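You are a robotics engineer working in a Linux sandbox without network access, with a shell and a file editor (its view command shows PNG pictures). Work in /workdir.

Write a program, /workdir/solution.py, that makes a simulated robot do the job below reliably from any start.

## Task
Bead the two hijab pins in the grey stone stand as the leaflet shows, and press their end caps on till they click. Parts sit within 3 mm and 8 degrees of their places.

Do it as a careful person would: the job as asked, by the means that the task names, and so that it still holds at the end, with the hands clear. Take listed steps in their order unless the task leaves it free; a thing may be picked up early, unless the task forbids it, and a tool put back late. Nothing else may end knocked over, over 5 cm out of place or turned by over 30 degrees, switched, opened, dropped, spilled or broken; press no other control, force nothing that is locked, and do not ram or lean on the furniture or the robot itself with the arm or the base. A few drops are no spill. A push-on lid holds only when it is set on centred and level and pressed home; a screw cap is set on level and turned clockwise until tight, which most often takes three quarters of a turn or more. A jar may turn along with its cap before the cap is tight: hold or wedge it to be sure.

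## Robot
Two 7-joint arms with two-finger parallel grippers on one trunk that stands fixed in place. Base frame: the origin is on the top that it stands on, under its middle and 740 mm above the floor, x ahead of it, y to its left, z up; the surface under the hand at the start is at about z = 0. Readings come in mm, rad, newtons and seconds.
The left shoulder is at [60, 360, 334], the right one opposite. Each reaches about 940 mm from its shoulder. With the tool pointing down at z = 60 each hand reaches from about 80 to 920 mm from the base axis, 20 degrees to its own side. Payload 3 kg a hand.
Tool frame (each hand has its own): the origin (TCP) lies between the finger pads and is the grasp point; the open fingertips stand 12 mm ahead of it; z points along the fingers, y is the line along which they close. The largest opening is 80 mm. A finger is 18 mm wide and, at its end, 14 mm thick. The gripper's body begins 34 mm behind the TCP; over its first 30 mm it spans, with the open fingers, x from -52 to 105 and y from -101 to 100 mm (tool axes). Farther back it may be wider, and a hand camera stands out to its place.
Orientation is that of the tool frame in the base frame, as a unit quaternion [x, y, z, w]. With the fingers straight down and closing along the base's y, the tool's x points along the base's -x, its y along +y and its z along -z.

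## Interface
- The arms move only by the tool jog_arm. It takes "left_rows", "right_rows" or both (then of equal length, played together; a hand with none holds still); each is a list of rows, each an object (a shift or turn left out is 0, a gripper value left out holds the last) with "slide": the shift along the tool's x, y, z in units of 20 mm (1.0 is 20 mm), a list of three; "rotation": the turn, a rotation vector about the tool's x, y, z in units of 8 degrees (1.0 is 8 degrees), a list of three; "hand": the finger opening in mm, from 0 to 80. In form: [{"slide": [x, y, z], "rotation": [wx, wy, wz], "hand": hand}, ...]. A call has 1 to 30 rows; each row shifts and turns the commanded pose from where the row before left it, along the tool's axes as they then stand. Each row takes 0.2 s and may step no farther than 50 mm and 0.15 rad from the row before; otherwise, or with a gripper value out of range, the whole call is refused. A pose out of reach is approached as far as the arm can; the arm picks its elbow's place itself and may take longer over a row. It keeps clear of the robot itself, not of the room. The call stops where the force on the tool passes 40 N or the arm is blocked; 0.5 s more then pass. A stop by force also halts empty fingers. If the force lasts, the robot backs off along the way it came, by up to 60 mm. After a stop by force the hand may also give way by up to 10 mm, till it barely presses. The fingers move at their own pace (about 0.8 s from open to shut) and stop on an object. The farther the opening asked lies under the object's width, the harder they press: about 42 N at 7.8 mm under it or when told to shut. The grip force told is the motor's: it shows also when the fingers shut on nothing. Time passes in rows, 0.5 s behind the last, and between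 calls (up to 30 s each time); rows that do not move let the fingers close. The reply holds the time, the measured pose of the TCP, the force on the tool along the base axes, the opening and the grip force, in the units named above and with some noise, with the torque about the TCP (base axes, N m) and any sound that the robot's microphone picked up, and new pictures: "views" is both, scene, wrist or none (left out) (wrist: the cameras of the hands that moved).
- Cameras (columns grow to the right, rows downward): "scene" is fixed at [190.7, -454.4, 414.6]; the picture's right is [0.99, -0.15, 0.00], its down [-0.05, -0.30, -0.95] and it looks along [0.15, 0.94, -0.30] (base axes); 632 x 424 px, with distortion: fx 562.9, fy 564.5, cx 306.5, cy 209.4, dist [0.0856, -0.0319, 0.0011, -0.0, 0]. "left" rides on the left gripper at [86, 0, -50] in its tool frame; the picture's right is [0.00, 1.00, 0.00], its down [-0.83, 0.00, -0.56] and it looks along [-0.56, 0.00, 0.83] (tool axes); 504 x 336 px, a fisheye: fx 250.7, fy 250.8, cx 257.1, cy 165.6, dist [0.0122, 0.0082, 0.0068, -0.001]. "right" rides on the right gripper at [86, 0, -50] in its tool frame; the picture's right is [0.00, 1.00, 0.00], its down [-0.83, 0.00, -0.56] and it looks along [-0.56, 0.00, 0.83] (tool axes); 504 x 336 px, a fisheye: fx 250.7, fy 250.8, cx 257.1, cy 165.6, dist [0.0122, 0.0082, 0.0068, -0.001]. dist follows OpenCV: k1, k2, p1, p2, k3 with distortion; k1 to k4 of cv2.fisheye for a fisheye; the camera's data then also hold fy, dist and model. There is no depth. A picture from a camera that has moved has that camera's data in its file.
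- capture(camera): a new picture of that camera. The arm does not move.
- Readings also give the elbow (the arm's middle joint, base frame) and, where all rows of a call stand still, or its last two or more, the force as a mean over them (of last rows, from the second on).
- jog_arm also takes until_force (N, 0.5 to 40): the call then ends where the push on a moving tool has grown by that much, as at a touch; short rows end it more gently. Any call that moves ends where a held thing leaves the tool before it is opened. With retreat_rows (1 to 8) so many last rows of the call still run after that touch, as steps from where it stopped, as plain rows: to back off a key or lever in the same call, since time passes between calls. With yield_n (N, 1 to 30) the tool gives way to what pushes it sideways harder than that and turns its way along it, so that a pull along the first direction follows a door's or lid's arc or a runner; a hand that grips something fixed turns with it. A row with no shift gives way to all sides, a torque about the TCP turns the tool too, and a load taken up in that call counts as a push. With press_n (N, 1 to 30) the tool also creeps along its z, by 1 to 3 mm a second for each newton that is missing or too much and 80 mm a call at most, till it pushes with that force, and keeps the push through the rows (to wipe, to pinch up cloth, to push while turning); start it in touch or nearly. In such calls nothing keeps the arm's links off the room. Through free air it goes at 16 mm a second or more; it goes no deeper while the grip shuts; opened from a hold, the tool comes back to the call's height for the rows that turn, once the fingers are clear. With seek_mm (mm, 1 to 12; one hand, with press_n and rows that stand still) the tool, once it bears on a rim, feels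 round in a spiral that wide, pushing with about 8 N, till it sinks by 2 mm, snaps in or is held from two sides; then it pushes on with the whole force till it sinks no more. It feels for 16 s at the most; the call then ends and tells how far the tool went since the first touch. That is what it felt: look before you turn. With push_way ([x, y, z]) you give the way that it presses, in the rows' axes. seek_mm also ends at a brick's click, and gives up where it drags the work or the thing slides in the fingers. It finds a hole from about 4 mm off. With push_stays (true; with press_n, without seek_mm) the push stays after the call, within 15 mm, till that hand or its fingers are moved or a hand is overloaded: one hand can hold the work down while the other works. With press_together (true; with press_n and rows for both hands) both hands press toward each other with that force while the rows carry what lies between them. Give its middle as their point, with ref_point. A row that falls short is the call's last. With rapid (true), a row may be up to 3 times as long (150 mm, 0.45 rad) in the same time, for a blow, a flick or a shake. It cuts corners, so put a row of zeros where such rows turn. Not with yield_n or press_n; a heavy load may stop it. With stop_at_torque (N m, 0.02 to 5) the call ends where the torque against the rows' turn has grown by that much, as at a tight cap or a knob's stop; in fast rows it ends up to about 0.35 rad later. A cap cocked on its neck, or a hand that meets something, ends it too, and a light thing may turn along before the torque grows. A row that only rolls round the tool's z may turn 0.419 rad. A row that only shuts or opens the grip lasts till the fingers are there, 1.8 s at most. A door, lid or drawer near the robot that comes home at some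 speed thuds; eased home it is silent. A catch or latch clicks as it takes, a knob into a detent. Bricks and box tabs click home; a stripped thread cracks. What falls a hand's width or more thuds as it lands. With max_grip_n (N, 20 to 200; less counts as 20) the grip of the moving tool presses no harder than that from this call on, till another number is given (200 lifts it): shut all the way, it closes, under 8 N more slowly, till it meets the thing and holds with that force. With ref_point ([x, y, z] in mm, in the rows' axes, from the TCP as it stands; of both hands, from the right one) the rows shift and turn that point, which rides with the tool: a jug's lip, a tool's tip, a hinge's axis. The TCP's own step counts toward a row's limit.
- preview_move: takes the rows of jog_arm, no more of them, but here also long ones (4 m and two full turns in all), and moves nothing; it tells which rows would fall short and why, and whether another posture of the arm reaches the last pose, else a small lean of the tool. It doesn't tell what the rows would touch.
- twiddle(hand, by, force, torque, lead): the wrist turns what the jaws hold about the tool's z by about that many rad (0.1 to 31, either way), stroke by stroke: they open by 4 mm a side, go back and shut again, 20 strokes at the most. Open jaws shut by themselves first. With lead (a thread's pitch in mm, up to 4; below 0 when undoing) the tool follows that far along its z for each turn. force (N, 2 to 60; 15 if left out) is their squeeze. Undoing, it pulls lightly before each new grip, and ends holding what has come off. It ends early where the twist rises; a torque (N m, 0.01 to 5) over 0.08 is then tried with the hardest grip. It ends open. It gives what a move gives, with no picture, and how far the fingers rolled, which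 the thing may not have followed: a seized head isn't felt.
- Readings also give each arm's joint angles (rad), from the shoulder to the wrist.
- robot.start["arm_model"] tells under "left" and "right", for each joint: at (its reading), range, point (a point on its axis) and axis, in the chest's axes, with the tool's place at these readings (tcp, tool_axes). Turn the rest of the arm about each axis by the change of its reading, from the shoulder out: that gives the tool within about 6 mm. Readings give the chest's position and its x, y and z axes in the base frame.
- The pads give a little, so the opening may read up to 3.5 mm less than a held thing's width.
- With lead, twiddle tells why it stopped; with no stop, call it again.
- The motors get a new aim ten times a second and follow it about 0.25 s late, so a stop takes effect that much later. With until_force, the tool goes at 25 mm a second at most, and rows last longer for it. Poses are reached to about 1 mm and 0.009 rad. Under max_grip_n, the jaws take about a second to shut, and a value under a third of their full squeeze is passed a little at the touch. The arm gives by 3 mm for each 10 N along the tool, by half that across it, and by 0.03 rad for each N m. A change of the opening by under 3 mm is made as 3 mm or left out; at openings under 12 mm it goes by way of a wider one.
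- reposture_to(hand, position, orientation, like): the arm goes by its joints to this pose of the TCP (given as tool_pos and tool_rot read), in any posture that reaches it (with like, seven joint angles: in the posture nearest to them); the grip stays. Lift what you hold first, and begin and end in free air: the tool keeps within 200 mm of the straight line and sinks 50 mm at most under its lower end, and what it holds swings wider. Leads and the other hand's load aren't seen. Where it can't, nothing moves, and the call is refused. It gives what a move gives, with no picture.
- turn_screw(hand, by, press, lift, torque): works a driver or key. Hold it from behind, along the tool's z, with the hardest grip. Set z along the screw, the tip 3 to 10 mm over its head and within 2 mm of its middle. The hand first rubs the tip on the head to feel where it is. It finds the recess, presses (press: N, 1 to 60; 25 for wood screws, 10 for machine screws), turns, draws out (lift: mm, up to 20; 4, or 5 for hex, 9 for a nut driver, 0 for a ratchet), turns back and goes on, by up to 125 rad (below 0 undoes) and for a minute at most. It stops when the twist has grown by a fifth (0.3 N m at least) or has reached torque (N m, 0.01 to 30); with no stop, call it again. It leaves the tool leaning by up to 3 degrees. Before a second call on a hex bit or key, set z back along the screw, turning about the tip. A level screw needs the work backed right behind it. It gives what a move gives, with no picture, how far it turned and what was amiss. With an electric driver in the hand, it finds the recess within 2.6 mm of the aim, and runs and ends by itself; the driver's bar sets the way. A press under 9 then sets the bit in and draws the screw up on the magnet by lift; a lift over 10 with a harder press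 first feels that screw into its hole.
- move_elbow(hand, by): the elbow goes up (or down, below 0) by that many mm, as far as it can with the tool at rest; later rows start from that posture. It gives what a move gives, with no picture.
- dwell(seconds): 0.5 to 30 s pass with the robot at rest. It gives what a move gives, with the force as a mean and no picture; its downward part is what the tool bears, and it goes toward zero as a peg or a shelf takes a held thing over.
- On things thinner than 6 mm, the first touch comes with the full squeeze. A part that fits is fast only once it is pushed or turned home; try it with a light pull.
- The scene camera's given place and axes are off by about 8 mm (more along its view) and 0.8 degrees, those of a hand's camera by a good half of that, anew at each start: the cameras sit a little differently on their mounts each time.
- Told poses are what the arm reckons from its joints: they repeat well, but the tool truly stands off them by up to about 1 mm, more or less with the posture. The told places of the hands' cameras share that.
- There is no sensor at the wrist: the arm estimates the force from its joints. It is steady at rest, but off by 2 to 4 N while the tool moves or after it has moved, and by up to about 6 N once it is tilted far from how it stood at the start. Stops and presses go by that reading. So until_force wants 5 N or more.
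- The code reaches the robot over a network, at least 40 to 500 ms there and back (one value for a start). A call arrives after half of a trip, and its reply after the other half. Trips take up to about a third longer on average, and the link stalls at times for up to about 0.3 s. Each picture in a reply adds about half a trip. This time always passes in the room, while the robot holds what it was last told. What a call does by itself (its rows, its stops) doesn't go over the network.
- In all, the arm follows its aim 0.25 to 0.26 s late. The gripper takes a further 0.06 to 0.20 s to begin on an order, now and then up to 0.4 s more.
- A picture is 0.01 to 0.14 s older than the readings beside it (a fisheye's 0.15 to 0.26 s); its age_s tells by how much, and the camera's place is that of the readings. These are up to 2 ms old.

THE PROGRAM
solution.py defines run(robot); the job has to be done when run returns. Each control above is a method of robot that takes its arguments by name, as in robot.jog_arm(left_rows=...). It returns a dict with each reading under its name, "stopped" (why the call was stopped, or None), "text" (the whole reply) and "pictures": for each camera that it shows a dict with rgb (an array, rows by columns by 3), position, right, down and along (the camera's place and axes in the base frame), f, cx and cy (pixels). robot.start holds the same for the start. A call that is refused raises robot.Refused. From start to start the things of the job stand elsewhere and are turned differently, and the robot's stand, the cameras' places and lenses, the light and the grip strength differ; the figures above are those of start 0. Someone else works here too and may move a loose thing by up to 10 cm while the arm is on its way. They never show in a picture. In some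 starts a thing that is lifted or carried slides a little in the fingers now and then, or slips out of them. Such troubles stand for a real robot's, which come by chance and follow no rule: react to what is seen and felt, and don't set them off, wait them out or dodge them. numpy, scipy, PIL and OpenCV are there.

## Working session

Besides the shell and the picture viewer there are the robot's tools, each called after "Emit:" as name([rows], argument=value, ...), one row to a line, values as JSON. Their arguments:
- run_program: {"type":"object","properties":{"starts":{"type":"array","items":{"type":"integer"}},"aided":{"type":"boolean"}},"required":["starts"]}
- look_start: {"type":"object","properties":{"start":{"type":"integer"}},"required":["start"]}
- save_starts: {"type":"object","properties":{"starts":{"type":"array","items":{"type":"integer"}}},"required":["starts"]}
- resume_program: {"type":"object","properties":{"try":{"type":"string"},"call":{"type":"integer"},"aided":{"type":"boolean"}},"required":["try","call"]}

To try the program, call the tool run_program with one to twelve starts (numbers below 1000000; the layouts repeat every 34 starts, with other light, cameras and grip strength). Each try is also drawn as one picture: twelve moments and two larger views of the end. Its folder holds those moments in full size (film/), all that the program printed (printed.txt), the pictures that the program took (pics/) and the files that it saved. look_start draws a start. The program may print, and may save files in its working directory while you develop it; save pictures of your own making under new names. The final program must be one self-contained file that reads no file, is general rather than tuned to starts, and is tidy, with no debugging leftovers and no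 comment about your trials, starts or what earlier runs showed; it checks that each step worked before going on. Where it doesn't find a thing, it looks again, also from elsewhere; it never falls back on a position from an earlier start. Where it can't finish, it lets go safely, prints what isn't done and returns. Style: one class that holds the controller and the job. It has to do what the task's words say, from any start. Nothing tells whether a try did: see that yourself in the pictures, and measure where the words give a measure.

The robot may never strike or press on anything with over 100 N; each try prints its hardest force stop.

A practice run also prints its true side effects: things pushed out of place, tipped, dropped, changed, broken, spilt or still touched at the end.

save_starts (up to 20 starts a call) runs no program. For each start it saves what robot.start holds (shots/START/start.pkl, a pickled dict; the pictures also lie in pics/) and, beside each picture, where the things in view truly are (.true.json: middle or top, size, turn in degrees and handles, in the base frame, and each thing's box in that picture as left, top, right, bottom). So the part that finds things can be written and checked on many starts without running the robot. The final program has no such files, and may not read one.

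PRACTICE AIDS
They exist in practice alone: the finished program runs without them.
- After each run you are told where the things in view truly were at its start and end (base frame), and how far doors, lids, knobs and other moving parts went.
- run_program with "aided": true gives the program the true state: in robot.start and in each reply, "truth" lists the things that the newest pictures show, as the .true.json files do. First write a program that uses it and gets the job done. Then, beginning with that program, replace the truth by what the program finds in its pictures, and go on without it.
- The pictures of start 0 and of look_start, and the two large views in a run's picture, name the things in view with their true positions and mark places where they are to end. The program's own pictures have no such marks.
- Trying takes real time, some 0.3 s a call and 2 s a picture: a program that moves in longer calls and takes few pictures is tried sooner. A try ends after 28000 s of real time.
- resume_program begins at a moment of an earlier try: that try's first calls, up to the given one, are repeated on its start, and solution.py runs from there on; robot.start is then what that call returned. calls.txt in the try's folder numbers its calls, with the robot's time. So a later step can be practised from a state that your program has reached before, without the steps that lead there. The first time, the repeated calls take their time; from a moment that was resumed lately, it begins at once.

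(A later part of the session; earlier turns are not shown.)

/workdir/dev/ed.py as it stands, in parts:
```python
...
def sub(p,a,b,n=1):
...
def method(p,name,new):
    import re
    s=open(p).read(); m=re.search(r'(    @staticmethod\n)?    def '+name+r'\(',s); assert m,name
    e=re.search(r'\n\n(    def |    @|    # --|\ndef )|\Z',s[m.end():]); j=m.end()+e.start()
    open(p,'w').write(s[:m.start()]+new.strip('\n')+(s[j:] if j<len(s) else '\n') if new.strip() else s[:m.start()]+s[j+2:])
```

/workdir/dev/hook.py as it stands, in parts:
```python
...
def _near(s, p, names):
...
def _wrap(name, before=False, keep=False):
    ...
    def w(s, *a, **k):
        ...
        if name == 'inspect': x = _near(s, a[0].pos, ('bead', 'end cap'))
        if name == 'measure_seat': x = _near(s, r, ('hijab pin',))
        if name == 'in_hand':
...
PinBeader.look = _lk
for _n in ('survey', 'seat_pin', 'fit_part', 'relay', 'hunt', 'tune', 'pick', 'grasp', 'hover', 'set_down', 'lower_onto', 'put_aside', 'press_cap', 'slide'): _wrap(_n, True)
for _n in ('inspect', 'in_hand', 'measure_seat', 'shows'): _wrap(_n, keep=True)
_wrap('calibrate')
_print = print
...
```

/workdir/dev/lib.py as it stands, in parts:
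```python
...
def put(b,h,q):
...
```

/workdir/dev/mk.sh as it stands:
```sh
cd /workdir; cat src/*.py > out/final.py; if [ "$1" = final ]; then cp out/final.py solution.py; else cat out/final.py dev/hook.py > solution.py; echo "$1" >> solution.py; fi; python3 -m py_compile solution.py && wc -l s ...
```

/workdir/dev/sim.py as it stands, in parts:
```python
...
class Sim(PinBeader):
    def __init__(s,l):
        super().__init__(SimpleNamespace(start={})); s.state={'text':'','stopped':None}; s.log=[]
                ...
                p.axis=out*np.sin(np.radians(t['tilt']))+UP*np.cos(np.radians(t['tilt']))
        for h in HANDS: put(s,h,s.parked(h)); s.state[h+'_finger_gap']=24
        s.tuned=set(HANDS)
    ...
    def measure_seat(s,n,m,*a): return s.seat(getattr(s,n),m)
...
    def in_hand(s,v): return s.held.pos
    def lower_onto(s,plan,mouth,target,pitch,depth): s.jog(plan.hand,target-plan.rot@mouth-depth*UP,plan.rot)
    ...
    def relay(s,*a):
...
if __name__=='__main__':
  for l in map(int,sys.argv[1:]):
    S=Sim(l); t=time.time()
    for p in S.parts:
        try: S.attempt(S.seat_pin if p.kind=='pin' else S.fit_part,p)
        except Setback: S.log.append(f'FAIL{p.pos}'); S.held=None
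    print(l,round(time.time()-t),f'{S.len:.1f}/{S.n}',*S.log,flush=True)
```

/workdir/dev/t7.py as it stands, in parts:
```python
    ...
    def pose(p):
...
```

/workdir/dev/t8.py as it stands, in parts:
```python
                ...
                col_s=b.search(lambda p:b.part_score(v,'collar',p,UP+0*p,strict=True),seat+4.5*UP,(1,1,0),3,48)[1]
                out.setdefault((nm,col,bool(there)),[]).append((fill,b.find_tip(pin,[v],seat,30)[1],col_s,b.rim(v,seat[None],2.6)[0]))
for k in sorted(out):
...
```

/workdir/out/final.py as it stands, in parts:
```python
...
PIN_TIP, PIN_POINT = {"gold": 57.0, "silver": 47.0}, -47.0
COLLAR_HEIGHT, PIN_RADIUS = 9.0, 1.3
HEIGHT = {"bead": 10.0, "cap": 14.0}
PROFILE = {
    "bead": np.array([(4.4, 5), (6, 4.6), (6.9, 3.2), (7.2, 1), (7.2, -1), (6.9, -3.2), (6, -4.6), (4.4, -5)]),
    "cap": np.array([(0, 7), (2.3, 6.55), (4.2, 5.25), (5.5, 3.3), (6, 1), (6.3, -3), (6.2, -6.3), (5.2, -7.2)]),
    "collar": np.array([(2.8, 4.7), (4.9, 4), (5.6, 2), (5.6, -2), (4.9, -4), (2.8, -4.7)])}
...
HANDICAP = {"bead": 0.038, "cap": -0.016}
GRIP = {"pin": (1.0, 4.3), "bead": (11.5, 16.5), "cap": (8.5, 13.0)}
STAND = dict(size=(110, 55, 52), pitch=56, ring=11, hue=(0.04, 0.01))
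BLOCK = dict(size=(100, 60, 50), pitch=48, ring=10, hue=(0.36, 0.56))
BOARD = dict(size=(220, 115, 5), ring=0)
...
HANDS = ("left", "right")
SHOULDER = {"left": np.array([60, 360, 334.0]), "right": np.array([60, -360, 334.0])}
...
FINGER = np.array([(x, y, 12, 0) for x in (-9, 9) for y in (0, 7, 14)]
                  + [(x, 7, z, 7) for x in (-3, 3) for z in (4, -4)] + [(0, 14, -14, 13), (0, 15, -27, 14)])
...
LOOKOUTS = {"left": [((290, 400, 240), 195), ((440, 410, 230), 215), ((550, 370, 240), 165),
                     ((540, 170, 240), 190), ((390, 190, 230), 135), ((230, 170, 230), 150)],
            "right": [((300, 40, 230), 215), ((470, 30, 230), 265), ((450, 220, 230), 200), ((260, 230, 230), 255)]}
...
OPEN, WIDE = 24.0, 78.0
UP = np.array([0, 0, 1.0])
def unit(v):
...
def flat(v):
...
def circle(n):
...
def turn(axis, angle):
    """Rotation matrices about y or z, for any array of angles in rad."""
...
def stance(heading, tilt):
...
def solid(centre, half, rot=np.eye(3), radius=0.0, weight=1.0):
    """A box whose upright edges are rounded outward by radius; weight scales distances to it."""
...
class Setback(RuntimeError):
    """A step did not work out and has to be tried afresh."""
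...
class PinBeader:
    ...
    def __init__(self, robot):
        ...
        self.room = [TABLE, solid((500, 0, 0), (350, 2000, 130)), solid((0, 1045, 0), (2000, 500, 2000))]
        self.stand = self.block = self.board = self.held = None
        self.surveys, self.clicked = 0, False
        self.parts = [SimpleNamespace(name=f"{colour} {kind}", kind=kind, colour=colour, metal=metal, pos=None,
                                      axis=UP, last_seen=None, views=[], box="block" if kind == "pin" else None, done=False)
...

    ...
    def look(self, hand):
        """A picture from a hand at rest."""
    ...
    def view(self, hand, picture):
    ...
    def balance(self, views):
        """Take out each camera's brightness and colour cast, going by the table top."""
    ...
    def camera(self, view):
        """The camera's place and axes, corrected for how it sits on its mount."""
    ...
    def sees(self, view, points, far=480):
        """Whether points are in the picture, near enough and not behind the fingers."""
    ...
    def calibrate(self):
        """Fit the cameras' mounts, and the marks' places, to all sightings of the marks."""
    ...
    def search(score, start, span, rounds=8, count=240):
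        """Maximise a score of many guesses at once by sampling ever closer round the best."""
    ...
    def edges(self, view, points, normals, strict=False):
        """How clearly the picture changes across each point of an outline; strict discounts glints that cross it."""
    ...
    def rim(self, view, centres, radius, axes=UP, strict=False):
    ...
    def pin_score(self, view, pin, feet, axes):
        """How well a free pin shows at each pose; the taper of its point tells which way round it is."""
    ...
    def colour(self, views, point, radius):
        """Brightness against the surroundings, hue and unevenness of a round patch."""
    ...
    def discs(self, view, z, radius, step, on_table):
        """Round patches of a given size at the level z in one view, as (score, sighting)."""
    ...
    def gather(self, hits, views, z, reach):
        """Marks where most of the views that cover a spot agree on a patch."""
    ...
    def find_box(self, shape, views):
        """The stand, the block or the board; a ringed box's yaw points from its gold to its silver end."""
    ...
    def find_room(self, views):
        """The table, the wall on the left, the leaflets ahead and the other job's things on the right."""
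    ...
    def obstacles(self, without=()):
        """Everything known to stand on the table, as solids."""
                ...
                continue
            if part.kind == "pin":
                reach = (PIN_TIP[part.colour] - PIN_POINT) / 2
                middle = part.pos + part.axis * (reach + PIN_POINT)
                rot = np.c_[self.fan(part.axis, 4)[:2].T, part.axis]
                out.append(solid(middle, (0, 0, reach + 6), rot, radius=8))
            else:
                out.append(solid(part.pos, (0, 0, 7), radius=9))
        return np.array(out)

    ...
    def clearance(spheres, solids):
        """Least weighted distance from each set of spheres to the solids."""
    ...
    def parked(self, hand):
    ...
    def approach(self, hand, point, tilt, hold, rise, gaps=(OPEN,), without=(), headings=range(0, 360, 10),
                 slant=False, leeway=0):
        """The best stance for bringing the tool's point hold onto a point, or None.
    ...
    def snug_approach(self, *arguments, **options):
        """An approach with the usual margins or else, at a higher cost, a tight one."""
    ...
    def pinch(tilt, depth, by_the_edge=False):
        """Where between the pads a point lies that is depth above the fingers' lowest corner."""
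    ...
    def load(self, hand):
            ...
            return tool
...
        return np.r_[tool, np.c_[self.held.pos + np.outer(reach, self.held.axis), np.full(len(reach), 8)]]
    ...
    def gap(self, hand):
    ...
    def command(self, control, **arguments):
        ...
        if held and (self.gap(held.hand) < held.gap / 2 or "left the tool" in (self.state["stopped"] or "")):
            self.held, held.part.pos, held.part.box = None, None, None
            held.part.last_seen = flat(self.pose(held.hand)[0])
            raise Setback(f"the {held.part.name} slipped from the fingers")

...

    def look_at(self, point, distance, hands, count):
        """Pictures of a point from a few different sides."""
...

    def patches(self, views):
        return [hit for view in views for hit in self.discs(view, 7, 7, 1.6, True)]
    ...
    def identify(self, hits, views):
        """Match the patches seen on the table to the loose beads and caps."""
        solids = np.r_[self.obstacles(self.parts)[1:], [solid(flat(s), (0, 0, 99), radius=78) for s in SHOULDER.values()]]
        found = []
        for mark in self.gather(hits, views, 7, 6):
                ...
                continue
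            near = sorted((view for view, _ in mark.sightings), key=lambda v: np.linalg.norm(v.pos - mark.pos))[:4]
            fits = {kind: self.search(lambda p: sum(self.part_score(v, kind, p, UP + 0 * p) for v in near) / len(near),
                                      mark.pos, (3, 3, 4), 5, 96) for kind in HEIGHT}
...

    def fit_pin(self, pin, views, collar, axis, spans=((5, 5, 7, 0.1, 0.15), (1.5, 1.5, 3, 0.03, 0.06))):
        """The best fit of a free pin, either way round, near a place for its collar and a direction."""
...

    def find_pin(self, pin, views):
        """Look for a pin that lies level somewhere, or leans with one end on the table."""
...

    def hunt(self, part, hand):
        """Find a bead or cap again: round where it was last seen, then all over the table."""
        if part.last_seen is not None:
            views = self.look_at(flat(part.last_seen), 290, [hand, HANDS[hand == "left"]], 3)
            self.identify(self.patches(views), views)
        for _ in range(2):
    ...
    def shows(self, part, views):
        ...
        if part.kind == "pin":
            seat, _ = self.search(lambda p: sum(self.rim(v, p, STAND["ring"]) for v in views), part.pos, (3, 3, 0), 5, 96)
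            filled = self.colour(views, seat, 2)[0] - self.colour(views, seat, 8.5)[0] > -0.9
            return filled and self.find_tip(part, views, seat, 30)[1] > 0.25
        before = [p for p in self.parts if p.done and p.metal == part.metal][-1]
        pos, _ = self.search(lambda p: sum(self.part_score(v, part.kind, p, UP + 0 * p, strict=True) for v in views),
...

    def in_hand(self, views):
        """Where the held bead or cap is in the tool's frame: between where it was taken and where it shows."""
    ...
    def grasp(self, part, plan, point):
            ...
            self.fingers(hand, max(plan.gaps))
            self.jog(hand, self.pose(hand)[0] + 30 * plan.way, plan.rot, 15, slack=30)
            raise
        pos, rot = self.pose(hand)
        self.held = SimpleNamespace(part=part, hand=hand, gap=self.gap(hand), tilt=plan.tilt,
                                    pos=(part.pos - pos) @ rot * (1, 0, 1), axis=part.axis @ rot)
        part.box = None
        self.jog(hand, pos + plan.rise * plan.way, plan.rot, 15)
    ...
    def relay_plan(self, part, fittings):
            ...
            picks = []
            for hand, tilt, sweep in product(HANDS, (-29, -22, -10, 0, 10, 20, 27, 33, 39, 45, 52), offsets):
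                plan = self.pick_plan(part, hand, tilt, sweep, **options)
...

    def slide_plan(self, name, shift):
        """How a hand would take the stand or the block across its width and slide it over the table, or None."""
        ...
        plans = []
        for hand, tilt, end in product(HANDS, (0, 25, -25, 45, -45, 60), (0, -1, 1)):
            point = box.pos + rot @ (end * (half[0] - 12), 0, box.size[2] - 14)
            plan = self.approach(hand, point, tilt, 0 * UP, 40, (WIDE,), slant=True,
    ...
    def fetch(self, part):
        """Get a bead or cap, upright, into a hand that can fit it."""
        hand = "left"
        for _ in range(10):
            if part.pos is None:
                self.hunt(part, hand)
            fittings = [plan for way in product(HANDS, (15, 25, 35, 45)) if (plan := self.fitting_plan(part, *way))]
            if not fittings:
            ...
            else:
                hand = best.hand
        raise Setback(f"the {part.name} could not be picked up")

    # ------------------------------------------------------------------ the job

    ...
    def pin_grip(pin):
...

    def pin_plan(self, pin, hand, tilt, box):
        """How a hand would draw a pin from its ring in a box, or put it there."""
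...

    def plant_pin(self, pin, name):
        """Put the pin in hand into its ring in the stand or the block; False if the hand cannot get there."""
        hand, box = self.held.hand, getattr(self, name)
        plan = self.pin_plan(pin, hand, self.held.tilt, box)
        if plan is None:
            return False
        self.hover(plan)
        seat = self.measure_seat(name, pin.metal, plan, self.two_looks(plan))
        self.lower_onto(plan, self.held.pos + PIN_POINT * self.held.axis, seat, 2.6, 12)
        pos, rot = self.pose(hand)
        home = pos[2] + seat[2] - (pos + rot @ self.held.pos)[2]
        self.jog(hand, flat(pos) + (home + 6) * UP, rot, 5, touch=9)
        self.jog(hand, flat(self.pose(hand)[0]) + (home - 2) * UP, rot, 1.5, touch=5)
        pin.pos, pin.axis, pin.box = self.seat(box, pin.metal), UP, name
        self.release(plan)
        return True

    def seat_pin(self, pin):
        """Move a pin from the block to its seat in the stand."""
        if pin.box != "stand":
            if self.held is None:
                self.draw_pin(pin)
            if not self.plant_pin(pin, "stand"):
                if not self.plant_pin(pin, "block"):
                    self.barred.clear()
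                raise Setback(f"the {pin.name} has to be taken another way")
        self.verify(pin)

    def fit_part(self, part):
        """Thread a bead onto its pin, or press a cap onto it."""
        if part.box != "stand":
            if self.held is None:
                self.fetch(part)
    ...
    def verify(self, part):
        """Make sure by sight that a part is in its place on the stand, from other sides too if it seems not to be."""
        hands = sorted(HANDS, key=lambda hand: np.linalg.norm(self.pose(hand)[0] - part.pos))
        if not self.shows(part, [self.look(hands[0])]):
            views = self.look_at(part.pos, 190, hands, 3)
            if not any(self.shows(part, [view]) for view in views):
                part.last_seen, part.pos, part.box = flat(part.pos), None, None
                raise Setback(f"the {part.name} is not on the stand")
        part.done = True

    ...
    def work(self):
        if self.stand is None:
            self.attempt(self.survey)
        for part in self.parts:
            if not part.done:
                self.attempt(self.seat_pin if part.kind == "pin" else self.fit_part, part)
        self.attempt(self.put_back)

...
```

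```bash
cd /workdir/dev; cat > e6.py <<'E'
from ed import *
method(K,'survey','''
    def overview(self):
        """Pictures of the whole table from both hands, from new places each time."""
        turn_no, views = self.surveys % 5, []
        self.surveys += 1
        for hand, lookouts in LOOKOUTS.items():
            for pos, heading in lookouts:
                pos = np.array(pos) + (-45 * (turn_no % 2), 25 * (turn_no % 3), 15 * (turn_no // 2))
                headings = heading + np.arange(-20, 21, 10) - 25 * turn_no
                if plan := self.approach(hand, pos, 30, 0 * UP, 1, headings=headings):
                    self.hover(plan)
                    views.append(self.look(hand))
        return views

    def survey(self):
        """Look over the whole table and take stock."""
        views = self.overview()
        first = self.block is None
        if first:
            self.balance(views)
        hits = self.patches(views)
        if first:
            for reach in (13, 6):
                self.marks = [mark for mark in self.gather(hits, views, 7, reach) if len(mark.sightings) > 3]
                self.calibrate()
            self.marks = []
            self.find_room(views)
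            self.board = self.find_box(BOARD, views)
        self.locate("stand", STAND, views)
        self.locate("block", BLOCK, views)
        self.identify(hits, views)
        self.calibrate()
''')
method(K,'fit_pin','''
    def fit_pin(self, pin, views, collar, axis):
        """The best fit of a free pin, either way round, near a place for its collar and a direction."""
        def axes(p):
            return turn("z", p[..., 3]) @ turn("y", p[..., 4]) @ UP

        def score(p):
            sunk = np.maximum(45 * abs(np.cos(p[:, 4])) - p[:, 2], 0)
            feet = p[:, :3] - COLLAR_HEIGHT / 2 * axes(p)
            return np.mean([self.pin_score(view, pin, feet, axes(p)) for view in views], 0) - 0.05 * sunk

        best = np.r_[collar, np.arctan2(axis[1], axis[0]), np.arccos(axis[2])]
        for span in ((5, 5, 7, 0.1, 0.15), (1.5, 1.5, 3, 0.03, 0.06)):
            fits = [self.search(score, best + (0, 0, 0, 0, flip), span) for flip in (0, np.pi)]
            best, clarity = max(fits, key=lambda fit: fit[1])
        return SimpleNamespace(collar=best[:3], axis=axes(best), clarity=clarity)
''')
method(K,'find_pin','''
    def pin_guesses(self, pin, views):
        """Where a pin seems to lie level, or to lean with one end on the table; the likeliest place first."""
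        hits = [hit for view in views for hit in self.discs(view, 20, 6, 1.4, False)]
        starts = []
        for mark in (mark for z in range(6, 62, 5) for mark in self.gather(hits, views, z, 5)):
            near = self.nearest([view for view in views if self.sees(view, mark.pos)], mark.pos, 3)
            if near and self.clearance(np.r_[mark.pos, 0][None], self.room) > 0:
                ways = np.concatenate([unit(np.c_[40 * circle(120), np.full(120, z)]) for z in (0, mark.height - 3)])
                ridges = [self.ridges(view, pin, mark.pos + 0 * ways, ways, np.r_[-40:-7:4, 8:41:4]) for view in near]
                score = np.tanh(np.nan_to_num(ridges) / 0.1).mean(0).reshape(len(ways), 2, -1).mean(2).min(1)
                starts.append((score.max(), near, mark.pos, ways[score.argmax()]))
        fits = [self.fit_pin(pin, *start[1:]) for start in sorted(starts, key=lambda start: -start[0])[:12]]
        fits.sort(key=lambda fit: -fit.clarity)
        return [fit for k, fit in enumerate(fits)
                if fit.clarity > 0.35 and all(np.linalg.norm(fit.collar - other.collar) > 15 for other in fits[:k])]

    def inspect_pin(self, pin, guess, hands):
        """Measure a lying pin close up; False if it is not there."""
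        views = self.look_at(guess.collar, 185, hands, 3)
        if not views or (fit := self.fit_pin(pin, views, guess.collar, guess.axis)).clarity < 0.5:
            return False
        levels = np.array([self.level(fit.collar), STAND["size"][2], BLOCK["size"][2]]) + PROFILE["collar"][:, 0].max()
        over = fit.collar[2] - min(levels, key=lambda z: abs(z - fit.collar[2]))
        if abs(fit.axis[2]) < 0.16 and over < 5:
            fit.collar, fit.axis = fit.collar - over * UP, unit(flat(fit.axis))
        pin.pos, pin.axis = fit.collar - COLLAR_HEIGHT / 2 * fit.axis, fit.axis
        return True

    def hunt_pin(self, pin):
        """Find a pin again: in one of its rings, lying round where it was last seen, or anywhere on the table."""
        hands = self.hands_by_nearness(pin.last_seen)
        for name in ("block", "stand"):
            pin.pos, pin.axis, pin.box = self.seat(getattr(self, name), pin.metal), UP, name
            if np.linalg.norm(flat(pin.pos) - pin.last_seen) < 40 or self.surveys > 1:
                if self.is_there(pin, self.look_at(pin.pos, 190, hands, 3)):
                    return
        self.lose(pin, pin.last_seen)
        for wide in (False, True, True):
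            views = self.overview() if wide else self.look_at(pin.last_seen, 290, hands, 4)
            if any(self.inspect_pin(pin, guess, hands) for guess in self.pin_guesses(pin, views)[:3]):
                return
        raise Setback(f"the {pin.name} is not to be found")
''')
sub(K,'''    def hunt(self, part, hand):
        """Find a bead or cap again: round where it was last seen, then all over the table."""
        if part.last_seen is not None:
            views = self.look_at(flat(part.last_seen), 290, [hand, HANDS[hand == "left"]], 3)
''','''    def hunt(self, part):
        """Find a bead or cap again: round where it was last seen, then all over the table."""
        if part.last_seen is not None:
            views = self.look_at(flat(part.last_seen), 290, self.hands_by_nearness(part.last_seen), 3)
''')
sub(K,'''    def fit_pin(self''','''    @staticmethod
    def lose(part, near):
        """Note that a part is not where it was thought to be."""
        part.last_seen, part.pos, part.box = flat(near), None, None

    def fit_pin(self''')
sub(K,'''            near = sorted((view for view, _ in mark.sightings), key=lambda v: np.linalg.norm(v.pos - mark.pos))[:4]
''','''            near = self.nearest([view for view, _ in mark.sightings], mark.pos, 4)
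''')
sub(K,'''    def patches(self''','''    @staticmethod
    def nearest(views, point, count):
        return sorted(views, key=lambda view: np.linalg.norm(view.pos - point))[:count]

    def patches(self''')
sub(K,'''        solids = np.r_[self.obstacles(self.parts)[1:], [solid(flat(s), (0, 0, 99), radius=78) for s in SHOULDER.values()]]
''','''        bases = [solid(flat(shoulder), (0, 0, 99), radius=78) for shoulder in SHOULDER.values()]
        solids = np.r_[self.obstacles([part for part in self.parts if part.kind != "pin"])[1:], bases]
''')
method(K,'find_tip','''
    def tip_score(self, pin, views, seat):
        """How clearly the upper end of a pin shows that stands in a seat."""
        depths, angles = np.linspace(PIN_RADIUS, 25, 6), np.radians([-60, -30, 0, 30, 60])[:, None]

        def score(view, tips):
            sight = unit(tips - self.camera(view)[0])
            side = unit(np.cross(sight, UP))[:, None]
            over = np.cross(side, sight[:, None]) * np.cos(angles) + side * np.sin(angles)
            normals = np.concatenate([side.repeat(6, 1), -side.repeat(6, 1), over], 1)
            axis = tips[:, None] - np.r_[depths, depths, [PIN_RADIUS] * 5][:, None] * UP
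            return self.edges(view, axis + PIN_RADIUS * normals, normals).mean(1)

        return self.search(lambda p: np.mean([score(view, p) for view in views], 0),
                           seat + PIN_TIP[pin.colour] * UP, (1.5, 1.5, 0))[1]
''')
sub(K,'''            seat, _ = self.search(lambda p: sum(self.rim(v, p, STAND["ring"]) for v in views), part.pos, (3, 3, 0), 5, 96)
            filled = self.colour(views, seat, 2)[0] - self.colour(views, seat, 8.5)[0] > -0.9
            return filled and self.find_tip(part, views, seat, 30)[1] > 0.25
''','''            ring = getattr(self, part.box).ring
            seat, _ = self.search(lambda p: sum(self.rim(v, p, ring) for v in views), part.pos, (3, 3, 0), 5, 96)
            filled = self.colour(views, seat, 2)[0] - self.colour(views, seat, 8.5)[0] > -0.8
            return filled and self.tip_score(part, views, seat) > 0.25
''')
sub(K,'''    def in_hand(self''','''    def is_there(self, part, views):
        """Whether at least half of some views show a part in its place."""
        return 2 * sum(self.shows(part, [view]) for view in views) >= max(len(views), 1)

    def in_hand(self''')
sub(D,'''            self.held, held.part.pos, held.part.box = None, None, None
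            held.part.last_seen = flat(self.pose(held.hand)[0])
''','''            self.held = None
            self.lose(held.part, self.pose(held.hand)[0])
''')
sub(D,'''    def look_at(self''','''    def hands_by_nearness(self, point):
        return sorted(HANDS, key=lambda hand: np.linalg.norm(self.pose(hand)[0] - point))

    def look_at(self''')
sub(C,'np.linspace(PIN_POINT, 50, 9)','np.linspace(PIN_POINT - PIN_SLIDE, 50, 11)')
sub(A,'''COLLAR_HEIGHT, PIN_RADIUS = 9.0, 1.3
''','''COLLAR_HEIGHT, PIN_RADIUS = 9.0, 1.3
# How far a pin can slide down between the fingers and still be held.
PIN_SLIDE = 25.0
''')
sub(A,'''GRIP = {''','''TILTS = (-29, -22, -10, 0, 10, 20, 27, 33, 39, 45, 52)
GRIP = {''')
sub(F,'product(HANDS, (-29, -22, -10, 0, 10, 20, 27, 33, 39, 45, 52), offsets)','product(HANDS, TILTS, offsets)')
sub(F,'''            self.jog(hand, self.pose(hand)[0] + 30 * plan.way, plan.rot, 15, slack=30)
            raise
        pos, rot = self.pose(hand)
        self.held = SimpleNamespace(part=part, hand=hand, gap=self.gap(hand), tilt=plan.tilt,
                                    pos=(part.pos - pos) @ rot * (1, 0, 1), axis=part.axis @ rot)
''','''            if part.kind == "pin":
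                self.lose(part, point)
            self.jog(hand, self.pose(hand)[0] + 30 * plan.way, plan.rot, 15, slack=30)
            raise
        pos, rot = self.pose(hand)
        self.held = SimpleNamespace(part=part, hand=hand, gap=self.gap(hand), tilt=plan.tilt,
                                    pos=(part.pos - pos) @ rot * (1, 0, 1), axis=part.axis @ rot)
''')
sub(F,'''        hand = "left"
        for _ in range(10):
            if part.pos is None:
                self.hunt(part, hand)
''','''        for _ in range(10):
            if part.pos is None:
                self.hunt(part)
''')
sub(F,'''                return
            else:
                hand = best.hand
''','''                return
''')
method(F,'pin_plan','''
    def pin_plan(self, pin, hand, tilt, box, hold=0 * UP):
        """How a hand would draw a pin from its ring in a box, or put it there."""
        point = self.seat(box, pin.metal) + self.pin_grip(pin) * UP
        return self.snug_approach(hand, point, tilt, hold, 19 - PIN_POINT + PIN_SLIDE, without=[pin])
''')
sub(F,'''    def plant_pin(self, pin, name):''','''    @staticmethod
    def upright_tilt(axis):
        """The hand's tilt at which a direction in the tool's frame points up."""
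        return np.degrees(np.arctan2(axis[0], -axis[2]))

    def lying_plans(self, pin, grips, skews, leeway=0):
        """The ways of taking a lying pin by its shaft, at given heights on it and given angles to it."""
        yaw = np.degrees(np.arctan2(pin.axis[1], pin.axis[0]))
        for hand, tilt, grip, ahead in product(HANDS, TILTS, grips, (yaw, yaw + 180)):
            plan = self.approach(hand, pin.pos + grip * pin.axis, tilt, self.pinch(tilt, 4.2), 42, (OPEN + 8,), [pin],
                                 headings=ahead + np.array(skews), leeway=leeway)
            if plan:
                plan.axis, plan.grip = unit(pin.axis @ plan.rot * (1, 0, 1)), grip
                yield plan

    def righting_plan(self, pin):
        """How a hand would take a lying pin so as to hold it upright over a ring afterwards, or None."""
        for plan in sorted(self.lying_plans(pin, [self.pin_grip(pin)], [0]), key=lambda plan: plan.cost):
            tilt = self.upright_tilt(plan.axis)
            if -46 < tilt < 70 and any(self.pin_plan(pin, plan.hand, tilt, box, plan.hold)
                                       for box in (self.stand, self.block)):
                return plan
        return None

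    def loosening_plan(self, pin):
        """How a hand would get hold of a lying pin in any way at all, or None."""
        for skews, leeway in (([0], 0), (range(-45, 46, 15), 0), (range(-45, 46, 15), 2)):
            plans = list(self.lying_plans(pin, (20, PIN_TIP[pin.colour] - 12, -14, -32), skews, leeway))
            if plans:
                return min(plans, key=lambda plan: plan.cost + abs(plan.grip) / 30 + abs(plan.tilt - 15) / 30)
        return None

    def lift_pin(self, pin):
        """Take up a lying pin, after first laying it in a better place if need be."""
        righting = self.righting_plan(pin)
        plan = righting or self.make_way(lambda: self.loosening_plan(pin), pin)
        self.hover(plan)
        self.grasp(pin, plan, plan.point)
        held = self.held
        held.axis = plan.axis
        held.pos, held.tilt = plan.hold - plan.grip * held.axis, self.upright_tilt(held.axis)
        if not righting:
            self.lay_pin(pin)
            raise Setback(f"the {pin.name} has to be taken another way")

    def lay_pin(self, pin):
        """Lay the pin in hand on the open table, as level as the hand allows and pointing a way that suits."""
        held = self.held
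        tilt = min(range(TILTS[0], TILTS[-1] + 1), key=lambda t: abs(stance(0, t)[2] @ held.axis))
        lowest = np.r_[FINGER[:6, :3], held.pos + np.outer((PIN_POINT, PIN_TIP[pin.colour]), held.axis)] - held.pos
        height = max(1.2 - (lowest @ stance(0, tilt)[2]).min(), PROFILE["collar"][:, 0].max())
        for spot, heading in product(self.free_spots(pin)[:12:3], (180, 225, 135, 270, 90, 315, 45, 0)):
            plan = self.approach(held.hand, spot + height * UP, tilt, held.pos, 50, without=[pin], headings=[heading])
            pin.pos, pin.axis = spot + 5.6 * UP, unit(flat(stance(heading, tilt) @ held.axis))
            if plan and self.righting_plan(pin):
                self.hover(plan)
                self.jog(held.hand, plan.tcp, plan.rot, 4, touch=5)
                self.lose(pin, spot)
                return self.release(plan)
        raise Setback(f"there is no room to lay the {pin.name} down")

    def plant_pin(self, pin, name):''')
method(F,'plant_pin','''
    def plant_pin(self, pin, name):
        """Put the pin in hand into its ring in the stand or the block; False if the hand cannot get there."""
        held, box = self.held, getattr(self, name)
        hand = held.hand
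        plan = self.pin_plan(pin, hand, held.tilt, box, held.pos + self.pin_grip(pin) * held.axis)
        if plan is None:
            return False
        self.hover(plan)
        seat = self.measure_seat(name, pin.metal, plan, self.two_looks(plan))
        try:
            self.lower_onto(plan, held.pos + PIN_POINT * held.axis, seat, 2.6, 12)
        except Setback:
            if self.held:
                self.lay_pin(pin)
            raise
        pos, rot = self.pose(hand)
        home = pos[2] + seat[2] - (pos + rot @ held.pos)[2]
        if not self.jog(hand, flat(pos) + (home + 6) * UP, rot, 5, touch=9):
            self.jog(hand, flat(self.pose(hand)[0]) + (home - 2) * UP, rot, 1.5, touch=5)
        pin.pos, pin.axis, pin.box = self.seat(box, pin.metal), UP, name
        self.release(plan)
        return True
''')
method(F,'seat_pin','''
    def seat_pin(self, pin):
        """Move a pin from the block, or from wherever it has fallen, to its seat in the stand."""
        if pin.pos is None:
            self.hunt_pin(pin)
        if pin.box == "block":
            self.draw_pin(pin)
        elif pin.box is None and self.held is None:
            self.lift_pin(pin)
        if self.held and not self.plant_pin(pin, "stand"):
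            if not self.plant_pin(pin, "block"):
                self.lay_pin(pin)
            raise Setback(f"the {pin.name} has to be taken another way")
        self.verify(pin)
''')
sub(F,'''        hands = sorted(HANDS, key=lambda hand: np.linalg.norm(self.pose(hand)[0] - part.pos))
        if not self.shows(part, [self.look(hands[0])]):
            views = self.look_at(part.pos, 190, hands, 3)
            if not any(self.shows(part, [view]) for view in views):
                part.last_seen, part.pos, part.box = flat(part.pos), None, None
                raise Setback(f"the {part.name} is not on the stand")
''','''        hands = self.hands_by_nearness(part.pos)
        if not self.shows(part, [self.look(hands[0])]) and not self.is_there(part, self.look_at(part.pos, 190, hands, 3)):
            self.lose(part, part.pos)
            raise Setback(f"the {part.name} is not on the stand")
''')
sub(H,"'press_cap', 'slide')","'press_cap', 'slide', 'hunt_pin', 'lift_pin', 'lay_pin', 'plant_pin')")
sub(H,"_wrap('calibrate')","_wrap('calibrate'); _wrap('inspect_pin')")
sub(H,"        if name == 'measure_seat':","        if name == 'inspect_pin': x = f'guess {a[1].collar} {a[1].clarity:.2f}' + _near(s, a[1].collar, ('hijab pin',))\n        if name == 'measure_seat':")
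E
python3 e6.py; sh mk.sh; grep -n "any(self.shows\|is_there" ../src/*.py; grep -c "shows -> False" ../runs/0{27,28,30,32}_*/log.txt | grep -v ":0"; grep -h "shows" ../runs/0{27,28,30,32}_*/log.txt | grep -A3 False | cut -c1-100
```

```text
1748 solution.py
../src/e_know.py:242:                if self.is_there(pin, self.look_at(pin.pos, 190, hands, 3)):
../src/e_know.py:300:    def is_there(self, part, views):
../src/f_job.py:381:            if not any(self.shows(part, [view]) for view in views):
[217]   shows <silver pin [267.8 334.1  52. ] > -> False 
[227]   shows <silver pin [267.8 334.1  52. ] > -> False 
[227]   shows <silver pin [267.8 334.1  52. ] > -> False 
[227]   shows <silver pin [267.8 334.1  52. ] > -> False 
[79]   shows <gold pin [462.6 463.8  52. ] > -> True 
[109]   shows <silver pin [406.7 460.4  52. ] > -> True 
[141]   shows <green bead [462.6 463.8  66. ] > -> True Traceback (most recent call last):
  File "/workdir/dev/e6.py", line 161, in <module>
    sub(C,'np.linspace(PIN_POINT, 50, 9)','np.linspace(PIN_POINT - PIN_SLIDE, 50, 11)')
    ~~~^^^^^^^^^^^^^^^^^^^^^^^^^^^^^^^^^^^^^^^^^^^^^^^^^^^^^^^^^^^^^^^^^^^^^^^^^^^^^^^^
  File "/workdir/dev/ed.py", line 3, in sub
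    s=open(p).read(); assert a in s,(p,a); open(p,'w').write(s.replace(a,b) if n==0 else s.replace(a,b,n))
                             ^^^^^^
AssertionError: ('/workdir/src/c_plan.py', 'np.linspace(PIN_POINT, 50, 9)')
```

```bash
cd /workdir/dev; grep -n "linspace(.*50, 9" ../src/*.py; python3 - <<'E'
s=open('e6.py').read(); i=s.index("sub(C,'np.linspace(PIN_POINT, 50, 9)'")
open('e7.py','w').write("from ed import *\n"+s[i:].replace("sub(C,'np.linspace(PIN_POINT, 50, 9)'","sub(D,'np.linspace(PIN_POINT, 50, 9)'",1))
E
python3 e7.py; head -5 ../src/d_move.py; tail -3 ../src/c_plan.py; sh mk.sh
```

```text
../src/d_move.py:6:        reach = np.linspace(PIN_POINT, 50, 9) if self.held.part.kind == "pin" else np.zeros(1)
    def load(self, hand):
        """Spheres of the hand as it is now, with what it carries."""
        tool = self.gripper(self.gap(hand))
        if self.held is None or self.held.hand != hand:
            return tool
            x = min(x, max(9 - (depth - 1.6 * cos) / (sin + 1e-9), 0))
        return np.array([-x * np.sign(tilt), 0, 12 - (depth - (9 - x) * sin) / cos])

1819 solution.py
```

```bash
cd /workdir/dev; cat > e8.py <<'E'
from ed import *
sub(F,'''    def slide_plan(self''','''    def tightness(self, part, box):
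        """How much of the margins it takes to get at a part while the pins stand in a given box."""
        places = [pin.pos for pin in self.pins.values()]
        for pin in self.pins.values():
            pin.pos = self.seat(box, pin.metal)
        plan = self.relay_plan(part, ())
        for pin, place in zip(self.pins.values(), places):
            pin.pos = place
        return plan.leeway if plan else np.inf

    def bring_out(self, part):
        """Move a bead or cap into the open early if the pins would shut it in once they are in the stand."""
        if self.held:
            self.put_aside()
        for _ in range(3):
            if part.pos is not None and np.linalg.norm(part.pos - self.stand.pos) < 200:
                later = self.tightness(part, self.stand)
                if later and self.tightness(part, self.block) < later:
                    self.relay(part, ())

    def slide_plan(self''')
sub(F,'''            self.attempt(self.survey)
        for part''','''            self.attempt(self.survey)
            for part in self.parts:
                if part.kind != "pin":
                    self.attempt(self.bring_out, part)
        for part''')
sub(F,"for hand, tilt, end in product(HANDS, (0, 25, -25, 45, -45, 60), (0, -1, 1)):\n            point = box.pos + rot @ (end * (half[0] - 12), 0, box.size[2] - 14)","for hand, tilt, end in product(HANDS, (0, 25, -25, 38, 45, -45, 60), (0, -1, 1)):\n            point = box.pos + rot @ (end * (half[0] - 12), 0, box.size[2] - (7 if end else 14))")
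s=open('sim.py').read()
s=s.replace("def __init__(s,l):","def __init__(s,l,seed=0):").replace("        for h in HANDS: put(s,h,s.parked(h)); s.state","""        if seed:
            g=np.random.default_rng(seed*100+l); sh=flat(g.normal(0,1.2,3))
            for p in [s.stand,s.block,s.board]+s.parts[2:]: p.pos=p.pos+sh+flat(g.normal(0,.5,3))
            for p in s.parts[:2]: p.pos=s.seat(s.block,p.metal)
            for o in s.room[1:]: o[:2]+=g.normal(0,2,2)
        for h in HANDS: put(s,h,s.parked(h)); s.state""")
s=s.replace("    def find_tip(s,pin,v,near,bare): return near+PIN_TIP[pin.colour]*UP,1\n","")
s=s.replace("""  for l in map(int,sys.argv[1:]):
    S=Sim(l); t=time.time()
""","""  for l in map(int,sys.argv[1:]):
    S=Sim(l%100,l//100); t=time.time()
    for p in S.parts[2:]: S.attempt(S.bring_out,p)
    if S.log: S.log.append('|')
""")
open('sim.py','w').write(s)
E
python3 e8.py; sh mk.sh; (OMP_NUM_THREADS=1 python3 sim.py $(seq 100 116) > ../out/simA.txt 2>&1 &  OMP_NUM_THREADS=1 python3 sim.py $(seq 117 133) > ../out/simB.txt 2>&1; wait); cat ../out/simA.txt ../out/simB.txt
```

```text
1842 solution.py
Still running in the background as job /tmp/bash_jobs.1000/a9b553b98a38 (pid 7532).
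```

```bash
cd /workdir; cat out/simA.txt out/simB.txt
```

```text
100 30 3.1/10 R[358 337]r20y0w0
101 12 2.9/12
102 16 1.3/7
103 16 4.0/17
104 18 3.9/15 R[179 408]l52y0w0
105 25 6.7/25
106 23 2.1/8
107 24 6.7/20 R[157 429]l52y-30w0
108 25 5.2/17
109 63 8.8/26 Setback: no clear way for the right arm. Setback: the silver pin has to be taken another way. R[519 234]r39y0w0
110 22 3.3/14 R[425 483]l20y0w0 R[210 356]r-10y0w0
111 29 7.4/22 R[125 444]l52y-30w0
112 13 1.4/9
113 28 2.9/15 R[580 275]l39y0w0 R[528 351]l27y0w0 R[200 361]r-29y0w0
114 31 3.4/14 R[159 386]l52y-30w2 |
115 11 2.8/15
116 23 3.8/22 R[201 360]l52y0w0
117 22 4.6/13
118 42 5.6/20 R[316  53]l10y0w0
119 145 9.2/31 R[320 398]l20y0w0 Sstand[ 34. -36.]l45 R[154 441]l52y0w2 Sstand[-34.  37.]l45 Sstand[  23. -113.]l60 R[166 371]l52y-30w0 Sstand[-21. 114.]l60
120 20 1.1/11
121 25 3.7/15
122 76 9.8/27 Sstand[ 45. -21.]r-25 R[178 501]l52y0w0 Sstand[-45.  21.]r-25 |
123 27 7.1/18
124 24 4.6/18
125 19 1.8/9 R[178 261]r0y30w0
126 114 6.9/27 Setback: no clear way for the left arm. R[135 503]l20y-30w2
127 21 7.9/23 R[283  90]l10y0w0
128 34 2.3/13 Sblock[ 32. -39.]r0 R[137 270]l52y-15w0 Sblock[-31.  39.]r0
129 20 2.2/11
130 21 8.4/23
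131 24 5.6/22 R[404 357]l27y0w0 R[233 264]r0y0w0
132 10 4.8/13
133 25 7.8/21 R[432 118]l-22y0w0
```

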